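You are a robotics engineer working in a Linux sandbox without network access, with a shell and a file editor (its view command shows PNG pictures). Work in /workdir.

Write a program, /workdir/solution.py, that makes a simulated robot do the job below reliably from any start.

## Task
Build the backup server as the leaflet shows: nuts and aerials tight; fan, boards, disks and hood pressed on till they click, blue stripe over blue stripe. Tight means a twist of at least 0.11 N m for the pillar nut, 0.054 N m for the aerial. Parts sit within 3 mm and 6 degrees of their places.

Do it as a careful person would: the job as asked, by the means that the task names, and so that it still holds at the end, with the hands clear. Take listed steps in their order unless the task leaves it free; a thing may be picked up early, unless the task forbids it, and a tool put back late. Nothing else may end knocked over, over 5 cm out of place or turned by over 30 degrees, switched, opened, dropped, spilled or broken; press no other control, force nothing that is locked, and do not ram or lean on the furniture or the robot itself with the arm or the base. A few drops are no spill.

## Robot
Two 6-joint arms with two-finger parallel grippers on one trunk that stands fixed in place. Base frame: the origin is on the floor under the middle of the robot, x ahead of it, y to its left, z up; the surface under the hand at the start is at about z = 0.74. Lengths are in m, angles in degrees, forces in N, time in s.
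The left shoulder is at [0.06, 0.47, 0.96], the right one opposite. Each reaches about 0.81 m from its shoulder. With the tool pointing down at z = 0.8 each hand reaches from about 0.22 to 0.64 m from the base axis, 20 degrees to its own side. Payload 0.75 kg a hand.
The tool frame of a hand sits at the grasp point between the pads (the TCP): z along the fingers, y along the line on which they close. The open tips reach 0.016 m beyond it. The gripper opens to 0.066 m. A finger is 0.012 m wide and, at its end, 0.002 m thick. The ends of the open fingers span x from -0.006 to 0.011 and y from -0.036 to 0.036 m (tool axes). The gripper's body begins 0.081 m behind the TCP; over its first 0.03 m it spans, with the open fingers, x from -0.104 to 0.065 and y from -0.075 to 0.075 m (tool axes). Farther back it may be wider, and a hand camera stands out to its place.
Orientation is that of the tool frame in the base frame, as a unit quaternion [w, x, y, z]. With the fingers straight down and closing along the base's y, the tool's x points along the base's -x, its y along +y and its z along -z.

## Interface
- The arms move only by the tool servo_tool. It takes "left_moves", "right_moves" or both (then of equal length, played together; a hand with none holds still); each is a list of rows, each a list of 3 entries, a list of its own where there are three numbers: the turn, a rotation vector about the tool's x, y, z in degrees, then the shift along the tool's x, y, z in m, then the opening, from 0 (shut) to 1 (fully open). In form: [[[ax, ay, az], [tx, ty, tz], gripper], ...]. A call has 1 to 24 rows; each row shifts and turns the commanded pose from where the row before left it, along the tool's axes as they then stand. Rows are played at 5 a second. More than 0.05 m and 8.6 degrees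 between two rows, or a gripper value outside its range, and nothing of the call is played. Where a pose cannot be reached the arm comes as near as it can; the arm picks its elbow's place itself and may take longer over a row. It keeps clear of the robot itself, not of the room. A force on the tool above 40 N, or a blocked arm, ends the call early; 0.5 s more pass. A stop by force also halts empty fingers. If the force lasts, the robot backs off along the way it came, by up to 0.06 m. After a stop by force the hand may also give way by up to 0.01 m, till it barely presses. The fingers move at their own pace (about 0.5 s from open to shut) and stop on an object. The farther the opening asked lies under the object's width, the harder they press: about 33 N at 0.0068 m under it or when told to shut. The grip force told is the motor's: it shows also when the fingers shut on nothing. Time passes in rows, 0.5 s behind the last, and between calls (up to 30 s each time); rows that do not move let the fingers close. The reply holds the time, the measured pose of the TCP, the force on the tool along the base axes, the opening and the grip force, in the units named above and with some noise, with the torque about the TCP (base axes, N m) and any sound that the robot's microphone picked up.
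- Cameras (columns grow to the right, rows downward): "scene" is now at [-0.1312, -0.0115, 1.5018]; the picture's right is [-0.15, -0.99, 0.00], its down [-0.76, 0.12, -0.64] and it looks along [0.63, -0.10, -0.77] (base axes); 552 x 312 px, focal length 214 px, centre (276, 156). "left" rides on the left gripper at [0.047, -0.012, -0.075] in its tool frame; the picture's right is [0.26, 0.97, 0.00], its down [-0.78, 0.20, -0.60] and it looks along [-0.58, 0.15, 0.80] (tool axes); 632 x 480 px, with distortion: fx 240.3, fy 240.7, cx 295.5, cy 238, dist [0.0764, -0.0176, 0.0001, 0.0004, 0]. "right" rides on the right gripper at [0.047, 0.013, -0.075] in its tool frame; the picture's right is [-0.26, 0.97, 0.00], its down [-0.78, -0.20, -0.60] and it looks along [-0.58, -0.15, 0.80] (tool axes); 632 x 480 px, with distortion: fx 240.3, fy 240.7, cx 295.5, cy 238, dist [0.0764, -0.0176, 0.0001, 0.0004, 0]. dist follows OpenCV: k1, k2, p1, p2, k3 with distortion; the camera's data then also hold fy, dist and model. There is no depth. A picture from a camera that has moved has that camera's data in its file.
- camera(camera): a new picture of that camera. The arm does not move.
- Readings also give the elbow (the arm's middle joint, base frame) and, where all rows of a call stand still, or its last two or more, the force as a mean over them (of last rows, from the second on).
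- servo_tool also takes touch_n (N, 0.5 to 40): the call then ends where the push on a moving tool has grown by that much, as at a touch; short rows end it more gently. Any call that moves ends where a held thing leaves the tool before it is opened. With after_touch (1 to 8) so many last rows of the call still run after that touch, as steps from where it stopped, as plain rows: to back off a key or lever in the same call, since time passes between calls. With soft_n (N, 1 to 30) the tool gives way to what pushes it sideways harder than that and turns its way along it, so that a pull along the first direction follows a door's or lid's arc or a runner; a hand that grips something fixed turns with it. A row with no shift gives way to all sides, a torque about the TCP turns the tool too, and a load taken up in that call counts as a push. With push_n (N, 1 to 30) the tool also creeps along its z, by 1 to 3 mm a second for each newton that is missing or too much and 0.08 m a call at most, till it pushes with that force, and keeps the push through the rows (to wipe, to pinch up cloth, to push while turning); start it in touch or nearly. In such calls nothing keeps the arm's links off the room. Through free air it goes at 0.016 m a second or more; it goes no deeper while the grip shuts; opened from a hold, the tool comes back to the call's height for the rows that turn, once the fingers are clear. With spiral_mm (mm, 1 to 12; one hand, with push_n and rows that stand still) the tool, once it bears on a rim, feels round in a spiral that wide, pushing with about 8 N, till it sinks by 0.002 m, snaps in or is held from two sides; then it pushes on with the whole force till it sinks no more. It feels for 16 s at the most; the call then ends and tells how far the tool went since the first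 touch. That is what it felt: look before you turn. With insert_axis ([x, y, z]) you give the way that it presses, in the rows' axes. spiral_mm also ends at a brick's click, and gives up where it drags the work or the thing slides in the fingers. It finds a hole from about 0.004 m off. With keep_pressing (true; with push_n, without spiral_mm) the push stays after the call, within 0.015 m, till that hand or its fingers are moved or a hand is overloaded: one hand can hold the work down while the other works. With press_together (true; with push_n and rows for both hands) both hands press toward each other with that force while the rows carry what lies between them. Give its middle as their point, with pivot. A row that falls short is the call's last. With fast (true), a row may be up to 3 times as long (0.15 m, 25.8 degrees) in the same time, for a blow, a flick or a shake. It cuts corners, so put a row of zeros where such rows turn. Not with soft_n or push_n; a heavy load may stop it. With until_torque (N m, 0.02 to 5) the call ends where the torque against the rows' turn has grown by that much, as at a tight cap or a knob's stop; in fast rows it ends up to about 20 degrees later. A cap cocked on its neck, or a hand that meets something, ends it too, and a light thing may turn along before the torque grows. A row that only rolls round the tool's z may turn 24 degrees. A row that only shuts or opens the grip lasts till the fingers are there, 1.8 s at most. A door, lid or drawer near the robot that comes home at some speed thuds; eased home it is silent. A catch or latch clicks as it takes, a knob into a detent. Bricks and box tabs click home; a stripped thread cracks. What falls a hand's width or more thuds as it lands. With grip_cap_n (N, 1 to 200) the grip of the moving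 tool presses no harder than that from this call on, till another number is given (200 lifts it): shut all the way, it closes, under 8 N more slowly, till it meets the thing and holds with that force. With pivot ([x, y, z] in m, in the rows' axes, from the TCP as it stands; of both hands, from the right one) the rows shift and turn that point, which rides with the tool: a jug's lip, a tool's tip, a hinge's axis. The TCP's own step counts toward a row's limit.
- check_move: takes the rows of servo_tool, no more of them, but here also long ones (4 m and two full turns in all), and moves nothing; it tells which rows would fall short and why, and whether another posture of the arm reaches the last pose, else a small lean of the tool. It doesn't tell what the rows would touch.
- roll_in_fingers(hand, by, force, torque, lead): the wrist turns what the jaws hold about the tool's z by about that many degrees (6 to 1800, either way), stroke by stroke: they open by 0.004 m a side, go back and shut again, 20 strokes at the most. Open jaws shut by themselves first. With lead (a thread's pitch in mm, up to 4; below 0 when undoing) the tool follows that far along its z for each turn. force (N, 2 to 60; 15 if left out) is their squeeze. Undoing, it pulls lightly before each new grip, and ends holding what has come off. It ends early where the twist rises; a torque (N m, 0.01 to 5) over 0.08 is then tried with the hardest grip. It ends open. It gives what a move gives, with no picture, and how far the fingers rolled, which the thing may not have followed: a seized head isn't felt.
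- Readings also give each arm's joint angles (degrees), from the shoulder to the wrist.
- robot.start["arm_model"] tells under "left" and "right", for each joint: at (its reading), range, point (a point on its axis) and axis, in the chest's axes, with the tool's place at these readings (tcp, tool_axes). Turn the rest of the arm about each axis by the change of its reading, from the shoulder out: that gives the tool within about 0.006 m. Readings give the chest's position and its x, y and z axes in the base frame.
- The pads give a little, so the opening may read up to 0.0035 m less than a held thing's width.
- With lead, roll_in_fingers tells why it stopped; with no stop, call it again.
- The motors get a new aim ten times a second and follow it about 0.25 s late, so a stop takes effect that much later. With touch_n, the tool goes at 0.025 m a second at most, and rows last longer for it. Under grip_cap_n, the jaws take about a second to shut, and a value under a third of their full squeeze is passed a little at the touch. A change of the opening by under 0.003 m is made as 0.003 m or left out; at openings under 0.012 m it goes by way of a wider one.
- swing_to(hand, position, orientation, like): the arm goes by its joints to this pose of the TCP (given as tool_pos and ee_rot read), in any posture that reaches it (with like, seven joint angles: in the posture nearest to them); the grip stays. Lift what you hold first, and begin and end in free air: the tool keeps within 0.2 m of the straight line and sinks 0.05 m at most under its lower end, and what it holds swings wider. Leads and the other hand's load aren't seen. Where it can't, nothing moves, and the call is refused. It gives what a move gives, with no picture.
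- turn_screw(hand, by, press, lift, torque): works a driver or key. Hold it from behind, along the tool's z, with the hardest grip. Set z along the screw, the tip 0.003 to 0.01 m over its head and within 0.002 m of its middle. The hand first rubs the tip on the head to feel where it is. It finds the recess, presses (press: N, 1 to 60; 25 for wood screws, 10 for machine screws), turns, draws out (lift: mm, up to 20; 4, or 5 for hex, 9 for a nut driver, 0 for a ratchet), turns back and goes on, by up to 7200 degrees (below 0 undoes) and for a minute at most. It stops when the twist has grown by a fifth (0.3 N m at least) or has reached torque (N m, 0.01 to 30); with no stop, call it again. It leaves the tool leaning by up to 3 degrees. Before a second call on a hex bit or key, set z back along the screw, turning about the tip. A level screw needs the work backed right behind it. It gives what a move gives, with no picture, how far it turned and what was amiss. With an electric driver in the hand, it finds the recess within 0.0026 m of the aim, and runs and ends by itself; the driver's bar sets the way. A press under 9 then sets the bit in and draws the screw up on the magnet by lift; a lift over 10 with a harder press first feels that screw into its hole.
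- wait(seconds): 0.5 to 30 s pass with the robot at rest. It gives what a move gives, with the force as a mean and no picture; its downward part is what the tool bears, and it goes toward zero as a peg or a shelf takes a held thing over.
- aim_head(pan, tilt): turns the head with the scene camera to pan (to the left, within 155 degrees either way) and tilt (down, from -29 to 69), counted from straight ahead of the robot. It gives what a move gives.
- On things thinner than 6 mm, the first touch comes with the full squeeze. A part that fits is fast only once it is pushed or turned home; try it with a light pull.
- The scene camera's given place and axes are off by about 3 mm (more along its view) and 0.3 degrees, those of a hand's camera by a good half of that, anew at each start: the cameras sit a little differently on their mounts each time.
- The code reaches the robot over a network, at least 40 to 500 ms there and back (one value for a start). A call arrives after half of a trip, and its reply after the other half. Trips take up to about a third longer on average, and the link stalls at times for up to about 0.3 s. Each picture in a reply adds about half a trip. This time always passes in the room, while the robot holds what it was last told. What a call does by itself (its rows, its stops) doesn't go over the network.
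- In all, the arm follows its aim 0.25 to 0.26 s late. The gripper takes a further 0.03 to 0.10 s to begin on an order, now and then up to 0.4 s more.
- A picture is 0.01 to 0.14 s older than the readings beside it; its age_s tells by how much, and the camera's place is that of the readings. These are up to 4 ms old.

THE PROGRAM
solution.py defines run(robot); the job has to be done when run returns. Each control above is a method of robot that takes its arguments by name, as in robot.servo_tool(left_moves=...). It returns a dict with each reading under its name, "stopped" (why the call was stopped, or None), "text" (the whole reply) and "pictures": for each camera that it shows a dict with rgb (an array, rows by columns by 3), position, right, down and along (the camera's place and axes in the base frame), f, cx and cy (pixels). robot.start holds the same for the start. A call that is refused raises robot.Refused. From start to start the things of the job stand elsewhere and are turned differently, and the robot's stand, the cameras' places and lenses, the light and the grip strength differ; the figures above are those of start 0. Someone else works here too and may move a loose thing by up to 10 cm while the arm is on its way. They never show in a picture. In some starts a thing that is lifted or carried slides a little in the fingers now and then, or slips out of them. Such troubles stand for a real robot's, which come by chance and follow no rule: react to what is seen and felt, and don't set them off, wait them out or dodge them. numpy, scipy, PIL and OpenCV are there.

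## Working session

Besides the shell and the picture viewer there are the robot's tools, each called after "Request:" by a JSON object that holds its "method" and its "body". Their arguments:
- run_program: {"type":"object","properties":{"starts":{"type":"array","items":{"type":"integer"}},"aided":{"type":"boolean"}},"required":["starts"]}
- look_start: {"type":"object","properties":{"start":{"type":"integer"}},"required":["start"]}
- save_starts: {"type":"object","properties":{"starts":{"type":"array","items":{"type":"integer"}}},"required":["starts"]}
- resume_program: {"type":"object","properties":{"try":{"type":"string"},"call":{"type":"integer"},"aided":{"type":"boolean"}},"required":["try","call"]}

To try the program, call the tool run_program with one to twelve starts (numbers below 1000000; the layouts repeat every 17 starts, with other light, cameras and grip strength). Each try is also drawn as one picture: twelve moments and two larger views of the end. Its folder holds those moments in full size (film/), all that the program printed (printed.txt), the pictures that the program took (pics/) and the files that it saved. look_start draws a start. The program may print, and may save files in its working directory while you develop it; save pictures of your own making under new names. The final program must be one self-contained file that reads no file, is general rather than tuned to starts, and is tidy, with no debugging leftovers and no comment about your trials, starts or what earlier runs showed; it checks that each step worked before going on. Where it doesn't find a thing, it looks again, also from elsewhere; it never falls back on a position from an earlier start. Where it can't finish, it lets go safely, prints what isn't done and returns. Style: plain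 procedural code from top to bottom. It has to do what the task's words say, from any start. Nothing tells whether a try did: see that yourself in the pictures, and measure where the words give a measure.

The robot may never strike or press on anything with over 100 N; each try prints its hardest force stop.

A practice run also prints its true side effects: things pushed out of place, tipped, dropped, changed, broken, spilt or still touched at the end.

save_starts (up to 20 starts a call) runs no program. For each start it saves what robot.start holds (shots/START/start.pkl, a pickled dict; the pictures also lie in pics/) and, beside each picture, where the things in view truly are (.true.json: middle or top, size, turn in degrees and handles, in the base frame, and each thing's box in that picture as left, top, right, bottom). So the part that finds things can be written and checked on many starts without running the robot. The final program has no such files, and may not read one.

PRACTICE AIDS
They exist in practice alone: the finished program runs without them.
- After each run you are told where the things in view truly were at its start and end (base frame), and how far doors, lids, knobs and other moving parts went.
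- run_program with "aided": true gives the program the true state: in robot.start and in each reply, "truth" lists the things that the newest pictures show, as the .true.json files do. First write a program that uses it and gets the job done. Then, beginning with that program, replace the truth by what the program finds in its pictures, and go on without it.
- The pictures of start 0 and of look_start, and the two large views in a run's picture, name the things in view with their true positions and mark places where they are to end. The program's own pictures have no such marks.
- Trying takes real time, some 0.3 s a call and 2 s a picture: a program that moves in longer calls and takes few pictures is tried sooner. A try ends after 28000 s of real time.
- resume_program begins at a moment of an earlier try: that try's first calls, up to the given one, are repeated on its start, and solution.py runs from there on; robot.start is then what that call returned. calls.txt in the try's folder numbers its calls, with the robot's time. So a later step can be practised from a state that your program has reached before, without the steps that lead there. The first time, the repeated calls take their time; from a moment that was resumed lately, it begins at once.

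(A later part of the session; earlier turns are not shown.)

```bash
cd /workdir && cat src/40_arms.py src/42_room.py src/45_looking.py
```

```text
# ---------------------------------------------------------------- moving the arms

# The joints sag under gravity and have a dead band, so each aim is set beyond its goal by both.
SAG = np.array([[0, 0, 0], [-2.5, -2.1, -0.55], [0, -2.0, -0.5], [0, 0, -2.6], [0, 0, -2.6], [0, 0, 0]]) * DEG
DEAD_BAND = np.array([0.32, 0.15, 0.35, 0.1, 0.07, 0.26]) * DEG
BAND_PER_SAG = np.array([0, 0.55, 0, 0, 0, 0])
FULL_WIDTH = 0.066
LEVERS = np.array([1, 1, 1, 0.05, 0.05, 0.05])

ARMS = {}
SESSION = {}


class Trouble(Exception):
    """A step did not go as it should."""


def lose(name):
    """Breaks off the step, so that this thing is looked for before the next try."""
    SESSION["astray"].add(name)
    raise Trouble("the " + name + " is not where it was")


def listen(reply):
    SESSION["heard"] += "".join(line for line in reply.get("text", "").splitlines() if "heard" in line)
    return reply


def take_readings(reply):
    for hand in HANDS:
        joints = np.delete(reply[hand + "_joint angles"], 2) * DEG * JOINT_SIGNS[hand]
        slope = jacobian(hand, joints)[:3] * 0.035 * DEG
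        gap = reply[hand + "_tool_pos"] - tool_pose(hand, joints)[:3, 3]
        joints += slope.T @ np.linalg.solve(slope @ slope.T + (0.08 * MM) ** 2 * np.eye(3), gap) * 0.035 * DEG
        ARMS[hand].update(joints=joints, width=reply[hand + "_width"], squeeze=reply[hand + "_grasp_force"],
                          force=np.array(reply[hand + "_wrist_force"]), torque=np.array(reply[hand + "_wrist_torque"]))
        stand_at(hand, joints)
    return listen(reply)


def sag(hand, joints):
    frames = joint_frames(hand, joints)
    elbow, wrist, tcp = frames[2][:3, 3], frames[3][:3, 3], apply(frames[5], HAND_LENGTH * Z)
    links = np.array([elbow - SHOULDERS[hand], wrist - elbow, tcp - wrist])
    axes = np.array([T[:3, :3] @ axis for T, axis in zip(frames, JOINT_AXES)])
    return (SAG * (axes @ np.cross(links, -Z).T)).sum(1)


def yielding(hand, joints, wrench):
    """How far the aims must lie beyond the joints for the tool to exert this force and torque."""
    return jacobian(hand, joints).T @ wrench / STIFFNESS


def on_part(hand, joints, force):
    """The wrench at the TCP that puts this force on the middle of the held part."""
    held = held_by(hand)
    lever = tool_pose(hand, joints)[:3, :3] @ NODES[held]["pose"][:3, 3] if held else np.zeros(3)
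    return np.r_[force, np.cross(lever, force)]


def lead(hand, joints, ways):
    """How far each aim must lie beyond its joint to move it this way (-1 or 1), or to leave it at rest (0)."""
    droop = sag(hand, joints) + yielding(hand, joints, on_part(hand, joints, ARMS[hand]["load"] * Z))
    low, high = ARMS[hand]["slack"] + ARMS[hand]["drift"] + droop + np.outer((-1, 1), DEAD_BAND + BAND_PER_SAG * np.abs(droop))
    return (high + low) / 2 + ways * np.maximum(high - low, 0) / 2


def check_hold(hand, stopped):
    name = held_by(hand)
    if name and ("left the tool" in (stopped or "") or ARMS[hand]["width"] < 0.2 * ARMS[hand]["grip"]["width"]):
        ARMS[hand]["load"] = 0.0
        attach(name, None)
        if name != "case":
            del NODES[name]
        lose(name)


def play(hand, rows, aim):
    """Plays rows that end at these joint aims. Gives the reason if the hand was stopped on the way."""
    stopped = None
    while rows and not stopped:
        stopped = take_readings(SESSION["robot"].servo_tool(**{hand + "_moves": rows[:24]}))["stopped"]
        rows = rows[24:]
    ARMS[hand]["aim"] = aim
    if stopped:
        hold_still(hand)
    check_hold(hand, stopped)
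    return stopped


def opening_rows(hand, width):
    """The row that brings the fingers to this width while the hand stands still."""
    if width is None:
        return []
    ARMS[hand]["opening"] = float(np.clip(width / FULL_WIDTH, 0, 1))
    return [[[0, 0, 0], [0, 0, 0], ARMS[hand]["opening"]]]


def set_width(hand, width):
    play(hand, opening_rows(hand, width) * 2, ARMS[hand]["aim"])


def send(hand, aims):
    """Leads the hand through these joint aims."""
    rows = []
    for last, aim in zip([ARMS[hand]["aim"]] + aims, aims):
        whole = to_twist(inverse(tool_pose(hand, last)) @ tool_pose(hand, aim))
        count = 1 + int(max(norm(whole[:3]) / 0.045, norm(whole[3:]) / (8 * DEG), np.abs(aim - last).max() / (9 * DEG)))
        poses = [tool_pose(hand, joints) for joints in np.linspace(last, aim, count + 1)]
        steps = [to_twist(inverse(a) @ b) for a, b in zip(poses, poses[1:])]
        rows += [[(step[3:] / DEG).tolist(), step[:3].tolist(), ARMS[hand]["opening"]] for step in steps]
    return play(hand, rows, aims[-1])


def roll(hand, angle, width=None):
    """Turns the last joint alone to this angle, after bringing the fingers to this width."""
    aim, rows = ARMS[hand]["aim"], opening_rows(hand, width)
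    count = 1 + int(abs(angle - aim[5]) / (23 * DEG))
    rows += [[[0, 0, (angle - aim[5]) / count / DEG], [0, 0, 0], ARMS[hand]["opening"]]] * count
    return play(hand, rows, np.r_[aim[:5], angle])


def ways_between(hand, start, goal):
    return np.sign(goal - start) * (np.abs(goal - start) * norm(jacobian(hand, start).T * LEVERS) > 0.2 * MM)


def aims_between(hand, start, goal, rows):
    """Aims that ease the joints from one posture to another, and rest there for a row."""
    ways = ways_between(hand, start, goal)
    shares = (1 - np.cos(np.linspace(0.5 if rows > 3 else 1.5, np.pi, rows + 1)[1:])) / 2
    return [joints + lead(hand, joints, ways) for joints in start + np.outer(np.r_[shares, 1], goal - start)]


def glide(hand, goal, rows, push=0.0):
    """Moves straight to these joint readings, at the end pushing down with this force if something is in the way."""
    aims = aims_between(hand, ARMS[hand]["joints"], goal, rows)
    if push:
        aims[-1:] = [aims[-1] + yielding(hand, goal, on_part(hand, goal, -push * Z)) * share for share in (0.4, 0.8, 1, 1)]
    return send(hand, aims)


def relax(hand):
    glide(hand, ARMS[hand]["joints"], 1)


def move(hand, stops, pace=0.03, free=True):
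    """Moves by way of these joint readings, with this many metres to a row. In free air it learns from its misses."""
    arm, aims = ARMS[hand], []
    for start, goal in zip([arm["joints"]] + stops, stops):
        way = max(norm(jacobian(hand, (start + goal) / 2)[:3] @ (goal - start)), np.abs(goal - start).max() * 0.3)
        arm["drift"] *= 0.85 * np.exp(-way / 0.1)
        aims += aims_between(hand, start, goal, 2 + int(way / pace))
    if send(hand, aims):
        raise Trouble("the " + hand + " hand met something")
    if free:
        ways, short = ways_between(hand, start, goal), np.clip(goal - arm["joints"], -0.6 * DEG, 0.6 * DEG)
        arm["slack"] += np.where([ways < 0, ways > 0], 0.12 * short, 0.04 * short * np.abs(ways))
        arm["drift"] += 0.4 * short * np.abs(ways)


def settle(hand, goal, tolerance=0.8 * MM, free=True):
    """Brings the joint readings to the goal."""
    for _ in range(4):
        if norm(jacobian(hand, goal) @ (goal - ARMS[hand]["joints"]) * LEVERS) > tolerance:
            move(hand, [goal], 6 * MM, free)


def hold_still(hand):
    """Sets the aims anew to where they leave the arm at rest; a stop loses track of them."""
    aim = ARMS[hand]["joints"] + lead(hand, ARMS[hand]["joints"], 0)
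    pose = tool_pose(hand, aim)
    x, y, z, w = Rotation.from_matrix(pose[:3, :3]).as_quat()
    like = np.insert(aim * JOINT_SIGNS[hand] / DEG, 2, 0)
    try:
        take_readings(SESSION["robot"].swing_to(hand=hand, position=pose[:3, 3].tolist(), orientation=[w, x, y, z], like=like.tolist()))
    except SESSION["robot"].Refused:
        pass
    ARMS[hand]["aim"] = aim


def wake_arms(robot):
    SESSION.update(robot=robot, heard="", astray=set(), dim=set(), taken=set())
    note_hands()
    for hand in HANDS:
        ARMS[hand] = dict(opening=1.0, load=0.0, slack=np.zeros((2, 6)), drift=np.zeros(6))
    take_readings(robot.start)
    for hand in HANDS:
        hold_still(hand)


# ---------------------------------------------------------------- room to move

DECK_FRONT, DECK_TOP = 0.185, 0.836
TIP = np.array([3.3, 0, 16.66]) * MM


def finger_balls():
    """Points on a finger with its pad in y = 0, each with the margin that it is to keep."""
    shares = np.array([0, 0.04, 0.09, 0.15, 0.22, 0.3, 0.4, 0.52, 0.65, 0.8, 1])[:, None]
    edges = (((8.6, 0), (25.5, 1)), ((-1.9, 0), (-24, 5)), ((8.6, 2), (21, 30)), ((-1.9, 2), (-22, 30)), ((3.3, 2), (0, 30)),
             ((3.3, 0), (0, 0)))
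    balls = [np.array([*tip, 16.7, 0]) + shares * (np.array([*root, -45, 2]) - [*tip, 16.7, 0]) for tip, root in edges]
    return np.vstack(balls + [(x, y, z, 7) for x in (-22, 0, 24) for y in (8, 24) for z in (-51, -64, -77)]) * MM


def body_balls():
    """The rail of the fingers, the camera before it, the block behind it, and the wrist."""
    rail = [(x, y, -95, 16) for x in (-14, 0, 14) for y in np.linspace(-64, 64, 9)]
    camera = [(x, y, -84, 13) for x in (38, 54) for y in (-13, 13)]
    block = [(x, y, z, 16) for x in (-93, -74, -55) for y in (-15, 0, 15) for z in (-95, -114)]
    return np.array(rail + camera + block + [(0, 0, -130, 40), (0, 0, -165, 48), (0, 0, -200, 55)], float) * MM


FINGER_BALLS, BODY_BALLS = finger_balls(), body_balls()


def hand_balls(width):
    return np.vstack([(FINGER_BALLS + (0, width / 2, 0, 0)) * (1, side, 1, 1) for side in SIDES] + [BODY_BALLS])


def balls_of(name):
    """Points all over a thing, in its own frame."""
    shape = shape_of(name)
    if "balls" not in shape:
        points = np.vstack([shape["points"]] + [solid_corners(solid) for solid in shape["solids"]])
        pitch = norm(shape["high"] - shape["low"]) / 22
        points = points[np.unique(np.round(points / pitch), axis=0, return_index=True)[1]]
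        shape["balls"] = np.c_[points, np.zeros(len(points))]
    return shape["balls"]


def moved_balls(pose, balls):
    return np.c_[apply(pose, balls[:, :3]), balls[:, 3]]


def shape_gaps(shape, points, within):
    """How far points lie outside a shape; exact only where that is less than `within`."""
    gaps = np.maximum(shape["low"] - points, points - shape["high"]).max(-1)
    near = gaps < within
    gaps[near] = np.maximum.reduceat(points[near] @ shape["planes"][:, :3].T + shape["planes"][:, 3], shape["first"], axis=1).min(1)
    return gaps


def clearance(poses, balls, but=(), table=True, enough=0.03):
    """For each pose, the least gap between these balls and the room, leaving out some things and what rides on them."""
    points = np.einsum("...ij,bj->...bi", poses[..., :3, :3], balls[:, :3]) + poses[..., None, :3, 3]
    x, z = points[..., 0], points[..., 2]
    gaps = np.minimum(np.maximum(x - DECK_FRONT, z - DECK_TOP), 0.8 * (SESSION.get("far", 1) - x) + 0.55 * (z - TABLE_Z))
    gaps = np.minimum(gaps, z - TABLE_Z) if table else gaps
    for name in THINGS:
        if name in NODES and not any(rides_on(name, other) for other in but):
            gaps = np.minimum(gaps, shape_gaps(shape_of(name), apply(inverse(pose_of(name)), points), enough + balls[:, 3]))
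    return np.minimum((gaps - balls[:, 3]).min(-1), enough)


def moving_balls(hand):
    """The hand as it is now, with what it holds."""
    held = held_by(hand)
    return np.vstack([hand_balls(ARMS[hand]["width"])] + ([moved_balls(NODES[held]["pose"], balls_of(held))] if held else []))


def true_poses(hand, readings):
    return np.array([tool_pose(hand, joints + NODES[hand]["offsets"]) for joints in readings]) @ NODES[hand]["pose"]


def raised(hand, joints, height):
    """The posture in which the hand is this much higher, drawn back toward its shoulder as far as its reach demands."""
    pose = tool_pose(hand, joints)
    back = unit((SHOULDERS[hand] - pose[:3, 3]) * (1, 1, 0))
    options = joints_for(hand, frame(p=height * Z + np.outer(np.arange(0, 0.15, 0.005), back)) @ pose)
    options[:, 5] = joints[5] + wrap(options[:, 5] - joints[5])
    return np.clip(options[np.minimum(joint_room(options), 0).argmax()], JOINT_LOW, JOINT_HIGH)


def path_clearance(hand, stops):
    readings = [joints for a, b in zip(stops, stops[1:]) for joints in np.linspace(a, b, 3 + int(np.abs(b - a).max() / (2.5 * DEG)))]
    return clearance(true_poses(hand, readings), moving_balls(hand), [hand]).min()


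def travel(hand, goal):
    """Up, across and down to these joint readings, clear of all that is known; a load is carried no higher than needed."""
    start, balls = ARMS[hand]["joints"], moving_balls(hand)
    ends = true_poses(hand, [start, goal])
    lows = [(apply(pose, balls[:, :3])[:, 2] - balls[:, 3]).min() - TABLE_Z for pose in ends]
    paths = [[start, goal]] if norm(ends[0, :3, 3] - ends[1, :3, 3]) < 0.06 and np.abs(goal - start).max() < 0.5 else []
    paths += [[start] + [raised(hand, end, height - low) for end, low in zip((start, goal), lows) if low < height - 0.01] + [goal]
              for height in ((0.06, 0.09) if held_by(hand) else ()) + (0.13, 0.17, 0.21, 0.25)]
    wanted = min(0.8 * clearance(ends, balls, [hand]).min() - 1 * MM, 0.02)
    rooms = [min(path_clearance(hand, path), wanted) for path in paths]
    if max(rooms) < min(wanted, 0):
        raise Trouble("there is no free way for the " + hand + " hand")
    move(hand, paths[int(np.argmax(rooms))][1:])


def rise(hand, height):
    move(hand, [raised(hand, ARMS[hand]["joints"], height)], 6 * MM)


def park(hand):
    goal = joints_for(hand, frame(DOWN, (0.28, SHOULDERS[hand][1], 1.04)))
    if np.abs(goal - ARMS[hand]["joints"]).max() > 8 * DEG:
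        travel(hand, goal)


# ---------------------------------------------------------------- looking

def take_view(hand):
    view = make_view(listen(SESSION["robot"].camera(camera=hand))["pictures"][hand])
    view.update(hand=hand, width=ARMS[hand]["width"], joints=joints_for(hand, view["told"] @ inverse(MOUNTS[hand])))
    ARMS[hand]["joints"] = view["joints"]
    stand_at(hand, view["joints"])
    return view


def recall(view):
    """Puts the hand, in thought, where it was when it took this view."""
    stand_at(view["hand"], view["joints"])
    return view


def back_to_now():
    for hand in HANDS:
        stand_at(hand, ARMS[hand]["joints"])


def fingers_of(hand, width):
    return [(FINGERS[side], pose_of(hand) @ shift(y=side * width / 2)) for side in SIDES]


def bodies_before(hand, but=None):
    """All known things, and the other hand if it is at work, with their poses."""
    worker = other(hand)
    return ([(shape_of(name), pose_of(name)) for name in THINGS if name in NODES and name != but]
            + (fingers_of(worker, ARMS[worker]["width"]) + [(HAND_BODY, pose_of(worker))] if held_by(worker) else []))


def bodies_in(view, but=None):
    """The hand's own fingers and all that is before them, with their poses in the camera's frame."""
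    eye = inverse(pose_of(view["hand"] + " camera"))
    return [(shape, eye @ pose) for shape, pose in fingers_of(view["hand"], view["width"]) + bodies_before(view["hand"], but)]


def take_in(view, name, fit, floor):
    """Lets the filter learn from a fit, but never more than `floor` allows."""
    soften = np.linalg.inv(np.eye(6) + fit["told"] @ floor)
    learn(view["hand"] + " camera", name, soften @ fit["told"], soften @ (fit["told"] + fit["trust"]) @ fit["twist"])


def finger_edges(view, pose):
    """Points on those outlines of the two fingers that stand dark against what lies behind them."""
    tip, heel = np.array([8.54, 0.05, 16.66]), np.array([-1.85, 0.05, 16.66])
    lines = ((tip, heel, np.linspace(0.25, 0.75, 5)), (heel, np.array([-23.14, 5.72, -45]), np.linspace(0.04, 0.85, 30)),
             (tip, np.array([19.95, 30.21, -45]), np.linspace(0.04, 0.45, 30)))
    points = np.vstack([a + np.outer(shares, b - a) for a, b, shares in lines]) * MM + Y * view["width"] / 2
    steps = np.vstack([np.tile(unit(b - a), (len(shares), 1)) for a, b, shares in lines]) * MM
    points, steps, inside = (np.vstack([v * (1, side, 1) for side in SIDES]) for v in (points, steps, 0 * points + points.mean(0)))
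    edges = dict(points=points, steps=steps, signed=np.ones(len(points), bool))
    pixels, normals = edge_pixels(view, edges, pose)
    outward = np.sign(((pixels - project(view, apply(pose, inside))) * normals).sum(1))
    return dict(edges, change=np.outer(outward, (150.0, 150, 150)))


def look_at_fingers(view):
    """The empty fingers tell how the camera sits on its mount."""
    hand = view["hand"]
    pose, doubt = between(hand + " camera", hand), doubt_between(hand + " camera", hand)
    edges, trust = finger_edges(view, pose), np.linalg.inv(doubt)
    twist, told, share = settle_twist(view, edges, pose, likely_twists(view, edges, pose, doubt, 1)[0], trust, 3)
    if share > 0.5:
        take_in(view, hand, dict(twist=twist, told=told, trust=trust), spread(0.3, 0.3))


def calibrate(views):
    """Looks at each hand's fingers before the brightest background that its views offer."""
    for hand in HANDS:
        own = [view for view in views if view["hand"] == hand]
        merged = dict(own[-1], image=np.max([view["image"] for view in own], axis=0))
        merged.pop("slopes", None)
        look_at_fingers(recall(merged))


def fit_thing(view, name, extra=0):
    camera = view["hand"] + " camera"
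    doubt = doubt_between(camera, name) + spread(0.05, 0.05) + extra
    return fit_shape(view, shape_of(name), between(camera, name), doubt, bodies_in(view, name), pose_of(camera)[2, :3])


def notice(view, name, shifted=np.zeros((6, 6)), mover=None):
    """Looks for a thing where it should be, or within the doubt `shifted` by which it or `mover` may have gone.

    True if it is there, False if not, None if this view cannot tell.
    """
    fit = fit_thing(view, name, shifted)
    if fit is None:
        return None
    if fit["share"] < (0.42 if shifted.any() else 0.33) or fit["surprise"] > 6:
        return False
    shape = shape_of(name)
    loosen(mover or name, shifted)
    take_in(view, name, fit, spread_about(frame(p=fit["edges"]["points"].mean(0)), 0.12, 0.012 / norm(shape["high"] - shape["low"])))
    return True


def face_of(name):
    """What shows of a thing: of the closed case, that is the hood."""
    return "hood" if name == "case" and in_place("hood") else name


def creep(shifts, turns):
    """The doubt that comes of a thing sliding on the table."""
    return spread((shifts, shifts, 0.1), (0.1, 0.1, turns))


def slip(hand, shifts, turns):
    """The doubt that comes of the held part sliding between the pads."""
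    return spread_about(ARMS[hand]["grip"]["pads"], (shifts, 0.03, shifts), (0.1, turns, 0.1))


def shown(view, name):
    """How large a thing stands in a view, counting only what is not hidden."""
    eye, shape = inverse(pose_of(recall(view)["hand"] + " camera")), shape_of(name)
    probes = np.array([(x, y, 0.8) for x in np.linspace(0, 1, 4) for y in np.linspace(0, 1, 4)])
    points = apply(eye @ pose_of(name), shape["low"] + (shape["high"] - shape["low"]) * probes)
    clear = in_picture(view, project(view, points)) & (points[:, 2] > 0.02)
    others = bodies_in(view, name)[:len(FINGERS) if name in HOLDERS else None]
    clear &= cast(points / points[:, 2:], others, eye[:3, 2])[0] > points[:, 2]
    return clear.mean() ** 2 * max(-unit(points.mean(0)) @ eye[:3, 2], 0) / norm(points.mean(0))


def make_sure(view, name):
    """Learns from a view where a thing is, and what it rides on. Breaks off if they are gone."""
    root = root_of(name)
    seen = [notice(view, thing) for thing in dict.fromkeys((face_of(root), face_of(name)))]
    if False in seen and True not in seen and not notice(view, face_of(root), creep(3, 2), root):
        lose(root)


def look(hand, *names):
    """Takes a picture and learns from it where the held part and these things are."""
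    view, held = take_view(hand), held_by(hand)
    if held is None:
        look_at_fingers(view)
    elif kind_of(held) not in EDGE_ON:
        loosen(held, slip(hand, 0.25, 0.4))
        if notice(view, held) is False:
            notice(view, held, slip(hand, 4, 9))
    for name in names:
        make_sure(view, name)
    return view


def look_round(view, but=None):
    """Checks that the other things in plain view are still in their places."""
    for name in THINGS:
        if name in NODES and NODES[name]["parent"] is None and name not in SESSION["dim"] | {but}:
            if shown(view, face_of(name)) > 3:
                make_sure(view, name)
```

```bash
cd /workdir && cat src/50_grips.py src/55_case.py src/60_handling.py
```

```text
# ---------------------------------------------------------------- ways to hold the parts

LEANS = (0, -8, 8, -16, 16, -24, 24, -32, 32, -40, 40)


def pinch(point, axis, width, depth, leans=LEANS, cost=0.0, play=5, fits=32, tip=TIP):
    """Grips at a point of a part (mm) that close along an axis and lean about it, the tips `depth` beyond the point.

    With a lean of up to `fits` degrees, a grip also serves to fit the part.
    """
    grips = []
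    for lean in leans:
        for side in SIDES:
            along = turn(axis, lean * DEG) @ (X if axis is Z else -Z)
            pads = frame(np.array([np.cross(side * axis, along), side * axis, along]).T, np.array(point) * MM)
            reach = depth - 4 * abs(np.sin(lean * DEG)) * (fits > 0)
            grips.append(dict(pads=pads, pose=pads @ frame(p=reach * MM * Z - tip), width=width * MM, lean=lean,
                              opening=min(width + 2 * play, 66) * MM, cost=cost, fits=abs(lean) <= fits and axis is not Z))
    return grips


GRIPS = {
    "processor": [grip for axis in (X, Y) for grip in pinch((0, 0, 2.5), axis, 38, 2.2, LEANS[:7])],
    "heat sink": pinch((0, 0, 14), X, 46.2, 8) + pinch((0, 0, 18), X, 46.2, 4, cost=0.3, play=3),
    "fan": [grip for axis in (X, Y) for grip in pinch((0, 0, 7), axis, 46, 4.5)],
    "nut": (pinch((0, 0, 29), Y, 14.8, 5.5, (0,), fits=0, tip=TIP * Z)
            + pinch((0, 0, 28), Y, 14.8, 4, (-38, -44, -52, -67, -82, -97, -112, -127), fits=0)
            + pinch((0, 0, 28), Y, 14.8, 3, (-33, -44, -82, -120, -131), cost=0.3, play=11, fits=0)
            + pinch((0, 0, 28), Y, 14.8, 3, (-60, -82, -104), cost=0.3, play=2.5, fits=0)
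            + pinch((0, 0, 14), Y, 9, 3, (-67, -82, -97), cost=0.3, play=4, fits=0)
            + pinch((0, 0, 12), Y, 9, 1, (-37, -52, -112, -127), cost=0.6, play=8, fits=0)
            + pinch((0, 0, 17), Z, 33.6, 2.5, (0,), cost=0.5, play=4, fits=0)
            + pinch((0, 0, 17), Z, 33.6, 0.5, (-45, -25, 25, 45), cost=0.8, fits=0)),
    "wireless card": pinch((0, 0, 25), Y, 4, 9, play=4),
    "memory": pinch((0, 0, 24), X, 4, 9, play=3.5),
    "disk": pinch((0, 0, 60), X, 10, 10, play=4),
    "hood": [grip for x in (0, -20, 20) for grip in pinch((x, 0, 96), Y, 14, 8, LEANS + (-48, 48), abs(x) / 50, fits=48)],
    "aerial": pinch((0, 0, 68), Y, 9.3, 8, (0,), fits=0, tip=TIP * Z) + pinch((0, 0, 55), Y, 10, 2.5, (-20, -35, -48, -68, -92, -115), fits=0),
    "case": (pinch((45, 0, 21.5), X, 15.8, 7, play=4) + pinch((13, 0, 16.5), X, 9.56, 3, cost=0.3)
             + pinch((77, 0, 23.5), X, 15.8, 6, cost=0.7, play=3.5) + pinch((-79, 0, 16.5), X, 9.56, 3, cost=1.5, play=3.5)
             + [grip for y in (-68.6, 68.6) for grip in pinch((0, y, 17.5), Y, 2, 4, cost=1.5, play=4)]
             + pinch((0, 0, 104.7), Y, 14, 8)),
}
WEIGHTS = {"hood": 2.0, "heat sink": 0.5, "disk": 0.8}
# How far over its seat a part has to be held before it goes down (mm).
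HEADROOM = {"hood": 50, "disk": 22}


def spins(count):
    return spin(Z, np.arange(count) * 2 * np.pi / count)


def stances(name):
    """The poses that a part may be taken to have when it is gripped, and what each costs.

    A rod looks the same when it is spun, and a lying one swings into line between the closing pads.
    """
    pose = pose_of(name)
    if kind_of(name) not in RODS or holder_of(name):
        return pose[None], np.zeros(1)
    if abs(pose[2, 2]) > 0.9:
        return pose @ spins(24), np.zeros(24)
    pose = pose @ spin(Z, np.arctan2(pose[2, 1], pose[2, 0]) + np.pi)
    head = shift(*apply(pose, 0.65 * shape_of(name)["high"] * Z))
    roll, skew = np.array([(roll, skew) for roll in (0, -11, 11, -22, 22) for skew in (0, -12, 12, -24, 24, -36, 36)]).T
    return head @ spin(Z, skew * DEG) @ inverse(head) @ pose @ spin(Z, roll * DEG), np.abs(roll) / 40 + np.abs(skew) / 40


def picking_costs(name):
    """The stances of a part where it is now, and the cost of each grip on each."""
    poses, extra = stances(name)
    if holder_of(name):
        return poses, np.array([[[0 if held_by(hand) == name and ARMS[hand]["grip"] is grip else np.inf
                                  for grip in GRIPS[kind_of(name)]] for hand in HANDS]])
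    costs = grip_costs(name, poses) + extra[:, None, None]
    for i, grip in enumerate(GRIPS[kind_of(name)] if kind_of(name) in RODS else ()):
        fingers = np.einsum("sij,bj->sbi", inverse(pose_of(name)) @ poses @ grip["pose"], hand_points(grip["opening"]))
        costs[shape_gaps(shape_of(name), fingers[..., :3], 1).min(1) < 2 * MM, :, i] = np.inf
    return poses, costs


def hand_points(width):
    return hand_balls(width) * (1, 1, 1, 0) + (0, 0, 0, 1)


def seat_of(name):
    """Where a part belongs; where what takes it is not in place yet, where it will belong."""
    base, seat = SEATS[name]
    return (pose_of(base) if base == "case" or in_place(base) else seat_of(base)) @ seat


def seat_turns(name):
    """The turns about its own axis with which a part fits its seat."""
    return spins({"heat sink": 2, "fan": 4, "nut": 24, "aerial": 24}.get(kind_of(name), 1))


def ease(hand, tools):
    """What it costs a hand to work at these poses: more when it leans or is near a limit, and endless beyond."""
    room = joint_room(readings_for(hand, tools))
    return np.where(room > 0, 0.9 * (1 - tools[..., 2, 2] ** 2) + 0.4 * np.maximum(1 - room / (12 * DEG), 0) ** 2, np.inf)


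def grip_costs(name, poses, wanted=True, headroom=10):
    """The cost of each grip of each hand on a part at each of these poses; endless where it is not to be had."""
    grips = GRIPS[kind_of(name)]
    tools = poses[:, None] @ np.array([grip["pose"] for grip in grips])
    costs = np.stack([np.maximum(ease(hand, tools), ease(hand, above(tools, headroom * MM))) for hand in HANDS], 1)
    costs += [grip["cost"] for grip in grips] + np.where(wanted, 0, np.inf)
    for i, grip in enumerate(grips):
        balls = hand_balls(grip["opening"])
        live = np.flatnonzero(np.isfinite(costs[:, :, i]).any(1))
        lowest = (tools[live, i, 2, :3] @ balls[:, :3].T - balls[:, 3]).min(1, initial=1) + tools[live, i, 2, 3]
        costs[live[lowest < TABLE_Z - 1.5 * MM], :, i] = np.inf
        live = live[lowest >= TABLE_Z - 1.5 * MM]
        gaps = clearance(tools[live, i], balls, [name], table=False, enough=4 * MM)
        costs[live, :, i] += np.where(gaps > -1 * MM, 0.5 * (1 - gaps / (4 * MM)) ** 2, np.inf)[:, None]
    return costs


def fitting_costs(name):
    kind = kind_of(name)
    return grip_costs(name, seat_of(name) @ seat_turns(name), [grip["fits"] for grip in GRIPS[kind]], HEADROOM.get(kind, 10))


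# ---------------------------------------------------------------- planning a part's way to its seat

def room_map(but, overhang=0.0):
    """For each cell of the table, how far it is from the edges and from all things but these."""
    taken = np.any([covered(name, 0) for name in THINGS if name in NODES and not any(rides_on(name, b) for b in but)], axis=0)
    return np.minimum(SESSION["bare"] + overhang * (SESSION["bare"] > 0),
                      cv2.distanceTransform((~taken).astype(np.uint8), cv2.DIST_L2, 5) * CELL - CELL / 2)


def footprint_room(name, poses, room):
    """The least value of a map of the table under a thing, at each of these poses."""
    shape = shape_of(name)
    steps = [np.linspace(low, high, 2 + int((high - low) / 0.022)) for low, high in zip(shape["low"], shape["high"])]
    steps[2] = steps[2][:1] if poses[..., 2, 2].min() > 0.99 else steps[2]
    least = np.full(poses.shape[:-2], np.inf)
    for point in np.stack(np.meshgrid(*steps), -1).reshape(-1, 3):
        cell = np.clip(np.round((poses[..., :2, :3] @ point + poses[..., :2, 3] - CELLS[0, 0]) / CELL), 0, np.array(room.shape) - 1)
        least = np.minimum(least, room[cell[..., 0].astype(int), cell[..., 1].astype(int)])
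    return least


def resting_places(name, room):
    """Free places for a part, as poses by spot and by turn, and what each costs."""
    rests = [np.eye(4)] + ([LYING["nut"]] if kind_of(name) == "nut" else [])
    spots = CELLS[::4, ::4][room[::4, ::4] > 0.012]
    spots = spots[np.argsort(-np.minimum(footprint_room(name, frame(p=np.c_[spots, 0 * spots[:, 0]])[:, None] @ spins(8), room).max(1), 0.05)
                             + 0.1 * np.abs(spots[:, 1]))]
    chosen = []
    for spot in spots:
        if all(norm(spot - taken) > 0.02 + 0.1 * abs(spot[1]) for taken in chosen) and len(chosen) < 70:
            chosen.append(spot)
    poses = np.array([shift(*spot, TABLE_Z) @ spins(24) @ rest for spot in chosen for rest in rests])
    gaps = footprint_room(name, poses, room)
    return poses, np.where(gaps > 0.008, 1 + 0.5 * np.maximum(1 - gaps / 0.03, 0) ** 2, np.inf)


def next_hop(name, fitting, room=None):
    """The first hop of the best way to the seat: the part's stance, the hand, the grip and where to leave it.

    That last is None where this grip serves to fit the part. With `room` given, the part is left within it in any case.
    """
    grips, fitting = GRIPS[kind_of(name)], fitting.min(0)
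    starts, now = picking_costs(name)
    direct = togo = fitting + (0 if room is None else np.inf)
    if (now + togo).min() > 1.3 and kind_of(name) not in EDGE_ON:
        poses, tolls = resting_places(name, room_map([name]) if room is None else room)
        spins_freely = (kind_of(name) in RODS) & (poses[:, :, 2, 2] > 0.9)
        wanted = np.isfinite(tolls).reshape(-1, 1, 1) & ([grip["cost"] == 0 or grip["fits"] for grip in grips] | np.isfinite(now).any((0, 1)))
        costs = grip_costs(name, poses.reshape(-1, 4, 4), wanted).reshape(*tolls.shape, *fitting.shape)
        togo = fitting
        for _ in range(4):
            onward = np.minimum((costs + togo).min((2, 3)), np.inf if room is None else 9)
            onward = np.where(spins_freely, onward.min(1, keepdims=True), onward)
            via = (costs + (onward + tolls)[..., None, None]).reshape(-1, *fitting.shape)
            togo = np.minimum(fitting, via.min(0))
        togo = np.minimum(direct, via.min(0))
    if not np.isfinite((now + togo).min()):
        raise Trouble("no grip leads the " + name + " to its seat")
    stance, hand, grip = np.unravel_index((now + togo).argmin(), now.shape)
    target = None if togo[hand, grip] == direct[hand, grip] else poses.reshape(-1, 4, 4)[via[:, hand, grip].argmin()]
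    return starts[stance], HANDS[hand], grips[grip], target


# ---------------------------------------------------------------- planning where the case is worked on

# What it costs to change the grip on a part by setting it down, and to slide the case once more.
HOP_TOLLS = {"aerial": 2.5, "hood": 30, "wireless card": 30, "memory": 30, "disk": 30}
SLIDE_TOLL = 0.8


def in_case(name):
    """A part's seat in the case's frame."""
    return np.eye(4) if name == "case" else in_case(SEATS[name][0]) @ SEATS[name][1]


def work_costs(poses, names):
    """For each pose of the case, how hard it is to fit these parts there, going by the arms' reach.

    The aerials count for little as long as the hood is off, as the closed case is easy to slide.
    """
    total = np.zeros(len(poses))
    for name in names:
        kind = kind_of(name)
        grips, best = GRIPS[kind], np.full(len(poses), SLIDE_TOLL if kind == "aerial" and not in_place("hood") else 30.0)
        now = picking_costs(name)[1].min(0)
        toll = HOP_TOLLS.get(kind, 1.2)
        now = np.minimum(now, np.minimum(toll + now.min(1, keepdims=True), toll + 1.3))
        for i in range(0, len(grips), 2):
            for seat in in_case(name) @ seat_turns(name)[:1 if kind in RODS else None] if grips[i]["fits"] else ():
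                wrist = apply(above(seat, HEADROOM.get(kind, 10) * MM) @ grips[i]["pose"], -HAND_LENGTH * Z)
                for h, hand in enumerate(HANDS):
                    spare = 0.588 - norm(poses[:, :3, :3] @ wrist + poses[:, :3, 3] - SHOULDERS[hand])
                    cost = now[h, i:i + 2].min() + 2 * np.sin(grips[i]["lean"] * DEG) ** 2 + 0.5 * np.maximum(1 - spare / 0.025, 0) ** 2
                    best = np.minimum(best, np.where(spare > 0, cost, np.inf))
        total += best
    return total


def movable_parts():
    """The small parts that lie loose on the table and are not hard to pick up."""
    return [name for name in SEATS if name not in LARGE and NODES[name]["parent"] is None and picking_costs(name)[1].min() < 1.5]


def plan_case_path(names, stay_toll=-SLIDE_TOLL):
    """The poses through which to slide the case to the best place for fitting these parts."""
    start, first, loose = pose_of("case"), (36, 28, 0), movable_parts()
    grid = np.stack(np.meshgrid(start[0, 3] + np.arange(-36, 17) * 0.008, start[1, 3] + np.arange(-28, 29) * 0.008,
                                heading(start) + np.arange(72) * 5 * DEG, indexing="ij"), -1)
    poses = frame(turn(Z, grid[..., 2]), np.concatenate([grid[..., :2], np.full_like(grid[..., 2:], TABLE_Z)], -1))
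    gaps = footprint_room("case", poses, room_map(["case"] + loose + list(HANDS), 0.012))
    tolls = np.where(gaps >= np.clip(gaps[first], 0.001, 0.006), 0.03 + 0.2 * np.maximum(1 - gaps / 0.016, 0) ** 2, np.inf)
    tolls[[0, -1]] = tolls[:, [0, -1]] = np.inf
    in_way, free = np.zeros(tolls.shape), np.isfinite(tolls)
    for name in loose:
        in_way[free] += footprint_room("case", poses[free], np.where(covered(name, 0.016), 0.0, 1.0)) == 0
    tolls += 0.02 * in_way
    spent, before = np.full(tolls.shape, np.inf), None
    spent[first] = 0
    moves = [(axis, way) for axis in range(3) for way in SIDES]
    while not np.array_equal(spent, before):
        before = spent
        for axis, way in moves:
            spent = np.minimum(spent, np.roll(spent, way, axis) + tolls * (1.5 if axis == 2 else 1))
    open_nodes = np.argwhere(np.isfinite(spent))
    index = tuple(open_nodes.T)
    scores = spent[index] + 0.7 * in_way[index] + 10 * np.minimum(tolls[index], 0.25) + work_costs(poses[index], names)
    scores += np.where(spent[index] == 0, stay_toll, max(stay_toll, 0) * (spent[index] < 0.1))
    path = [open_nodes[scores.argmin()]]
    while spent[tuple(path[0])] > 0:
        around = [(path[0] + way * np.eye(3, dtype=int)[axis]) % spent.shape for axis, way in moves]
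        path.insert(0, min(around, key=lambda node: spent[tuple(node)]))
    path = grid[tuple(np.array(path).T)]
    path[:, 2] = np.unwrap(path[:, 2])
    for _ in range(6):
        path[1:-1] = (path[:-2] + 2 * path[1:-1] + path[2:]) / 4
    return np.array([flat(*node) for node in path])


def room_beside(path):
    """For each cell of the table, how far it is from the way of the case."""
    swept = np.any([covered("case", 0, pose) for pose in path], axis=0)
    return cv2.distanceTransform((~swept).astype(np.uint8), cv2.DIST_L2, 5) * CELL


def fitting_costs_at(case, name):
    """The costs of fitting a part once the case stands at this pose."""
    here, NODES["case"]["pose"] = NODES["case"]["pose"], case
    costs = fitting_costs(name)
    NODES["case"]["pose"] = here
    return costs


def case_grip_costs(path):
    """The cost of each grip of each hand on the case along this path; endless where a fitted part is in the way."""
    grips, closed = GRIPS["case"], in_place("hood")
    free = [(grip["pads"][2, 3] > 0.1) == closed
            and clearance(pose_of("case") @ grip["pose"], hand_balls(grip["opening"]), table=False) > -1.5 * MM for grip in grips]
    costs = grip_costs("case", path, free) + [np.sin(grip["lean"] * DEG) ** 2 for grip in grips]
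    return costs + np.array([[np.inf if held_by(hand) else 0] for hand in HANDS])


# ---------------------------------------------------------------- taking and leaving

# The case is drawn with most of its weight taken off the table. The waist is soft, so its aim goes ahead.
DRAWING_HEIGHT, WAIST_LEAD = 5 * MM, 4 * DEG


def reach_for(hand, pose):
    joints = readings_for(hand, pose)
    if joint_room(joints) < -4 * DEG:
        raise Trouble("a place is beyond the " + hand + " hand's reach")
    return joints


def holding(hand, pose):
    """The joint readings at which the held part has this pose."""
    return reach_for(hand, pose @ inverse(NODES[held_by(hand)]["pose"]))


def close_on(hand, name, grip):
    """Shuts the fingers, and breaks off if what they meet is not as wide as this grip should be."""
    set_width(hand, 0)
    if not max(0.2 * grip["width"], grip["width"] - 4.5 * MM) < ARMS[hand]["width"] < grip["width"] + 2.5 * MM:
        set_width(hand, max(grip["opening"], ARMS[hand]["width"] + 6 * MM))
        grip["cost"] += 0.3
        if kind_of(name) in RODS and in_place(name):
            del NODES[name]
        lose(name)


def roomy_opening(name, tool, grip):
    """The opening that keeps the fingers farthest from both the thing and its neighbours."""
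    if name == "case" or abs(tool[2, 1]) > 0.05:
        return grip["opening"]
    widths = np.minimum(grip["opening"] + np.arange(0, 11, 2) * MM, FULL_WIDTH)
    return max(widths, key=lambda width: min(clearance(above(tool, 2 * MM), hand_balls(width), [name], table=False), (width - grip["width"]) / 2))


def height_to_clear(name, tool, width):
    """How far the hand must be over its grip to be clear of everything, should it stray sideways."""
    heights = np.arange(15, 46, 3) * MM
    strays = frame(p=heights[:, None, None] * Z + 6 * MM * circle(6))
    clear = clearance(strays @ tool, hand_balls(width), table=False).min(1) > 5 * MM
    return heights[clear.argmax() if clear.any() else -1]


def pick(hand, name, stance, grip):
    """Closes the hand on a thing."""
    offset = inverse(pose_of(name)) @ stance
    tool = offset @ grip["pose"]
    opening = roomy_opening(name, pose_of(name) @ tool, grip)
    height = height_to_clear(name, pose_of(name) @ tool, opening)
    park(other(hand))
    set_width(hand, opening)
    travel(hand, raised(hand, reach_for(hand, pose_of(name) @ tool), height + 0.025))
    loosen(root_of(name), creep(0.5, 0.3))
    look_round(look(hand, name), root_of(name))
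    move(hand, [raised(hand, reach_for(hand, pose_of(name) @ tool), height)], 8 * MM)
    look(hand, name)
    goal = reach_for(hand, pose_of(name) @ tool)
    settle(hand, raised(hand, goal, height), 2.5 * MM)
    move(hand, [goal], 6 * MM, free=False)
    if norm(jacobian(hand, goal)[:3] @ (goal - ARMS[hand]["joints"])) > 7 * MM:
        raise Trouble("the fingers do not get round the " + name)
    settle(hand, goal, 0.9 * MM if kind_of(name) in RODS else 1.3 * MM)
    close_on(hand, name, grip)
    reframe(name, offset)
    attach(name, hand)
    loosen(name, spread_about(grip["pads"], (0.7, 1.5, 0.7), 2.0))
    insist(hand, name, inverse(grip["pose"]), spread_about(grip["pads"], (30, 0.15, 30), (0.5, 60, 0.5)))
    ARMS[hand].update(grip=grip, load=WEIGHTS.get(kind_of(name), 0.0))
    SESSION["taken"].add(name)
    SESSION["dim"].discard(name)


def on_table(name, shifts):
    """Takes in that a thing stands flat on the table."""
    pose = pose_of(name)
    insist(None, name, flat(pose[0, 3], pose[1, 3], heading(pose)), spread((300, 300, shifts), (0.1, 0.1, 300)))


def let_go(hand, parent):
    """Opens the hand and leaves the part with this parent."""
    relax(hand)
    attach(held_by(hand), parent)
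    ARMS[hand]["load"] = 0.0
    set_width(hand, ARMS[hand]["grip"]["opening"])


def put(hand, target):
    """Sets the held part down on the table."""
    name = held_by(hand)
    travel(hand, raised(hand, holding(hand, target), 0.03))
    look_round(look(hand))
    goal = holding(hand, above(target, 4 * MM))
    move(hand, [goal], 6 * MM)
    settle(hand, goal, 1.5 * MM)
    glide(hand, holding(hand, above(target, -2 * MM)), 6)
    let_go(hand, None)
    loosen(name, spread(1.5, 3))
    if target[2, 2] > 0.99:
        on_table(name, 0.3)
    rise(hand, 0.04)
    look(hand, name)


def release_case(hand):
    """Lets the case down where it is."""
    pose = pose_of("case")
    ARMS[hand]["load"] = 0.0
    glide(hand, readings_for(hand, flat(pose[0, 3], pose[1, 3], heading(pose)) @ ARMS[hand]["grip"]["pose"]), 6)
    let_go(hand, None)
    loosen("case", spread(3.0, 2.5))
    on_table("case", 0.2)
    rise(hand, 0.05)
    look(hand, "case")


def draw_case(path):
    """Draws the case along these poses, as far as one hold allows. Gives the rest of the path."""
    gain = np.arange(len(path))[:, None, None] - 8 * np.maximum.accumulate(case_grip_costs(path), 0)
    if not np.isfinite(gain[1:].max()):
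        raise Trouble("the case is out of reach")
    last, h, g = np.unravel_index(gain[1:].argmax(), gain[1:].shape)
    hand, grip, ahead = HANDS[h], GRIPS["case"][g], np.zeros(6)
    pick(hand, "case", pose_of("case"), grip)
    ARMS[hand]["load"] = 5.0 if abs(grip["pads"][:2, 3]).max() < 0.05 else 3.0
    for step in list(range(3, last - 1, 5)) + [last + 1] * 2:
        goal = readings_for(hand, above(path[step], DRAWING_HEIGHT) @ grip["pose"])
        glide(hand, goal + ahead, 8)
        loosen("case", spread_about(grip["pads"], 1.5, 2.5))
        look(hand, "case")
        ahead[0] = np.clip(ahead[0] + 0.7 * (goal - ARMS[hand]["joints"])[0], -WAIST_LEAD, WAIST_LEAD)
        if norm(path[step][:3, 3] - pose_of("case")[:3, 3]) > 0.05:
            grip["cost"] += 0.3
            release_case(hand)
            return None
    release_case(hand)
    return path[last + 1:]
```

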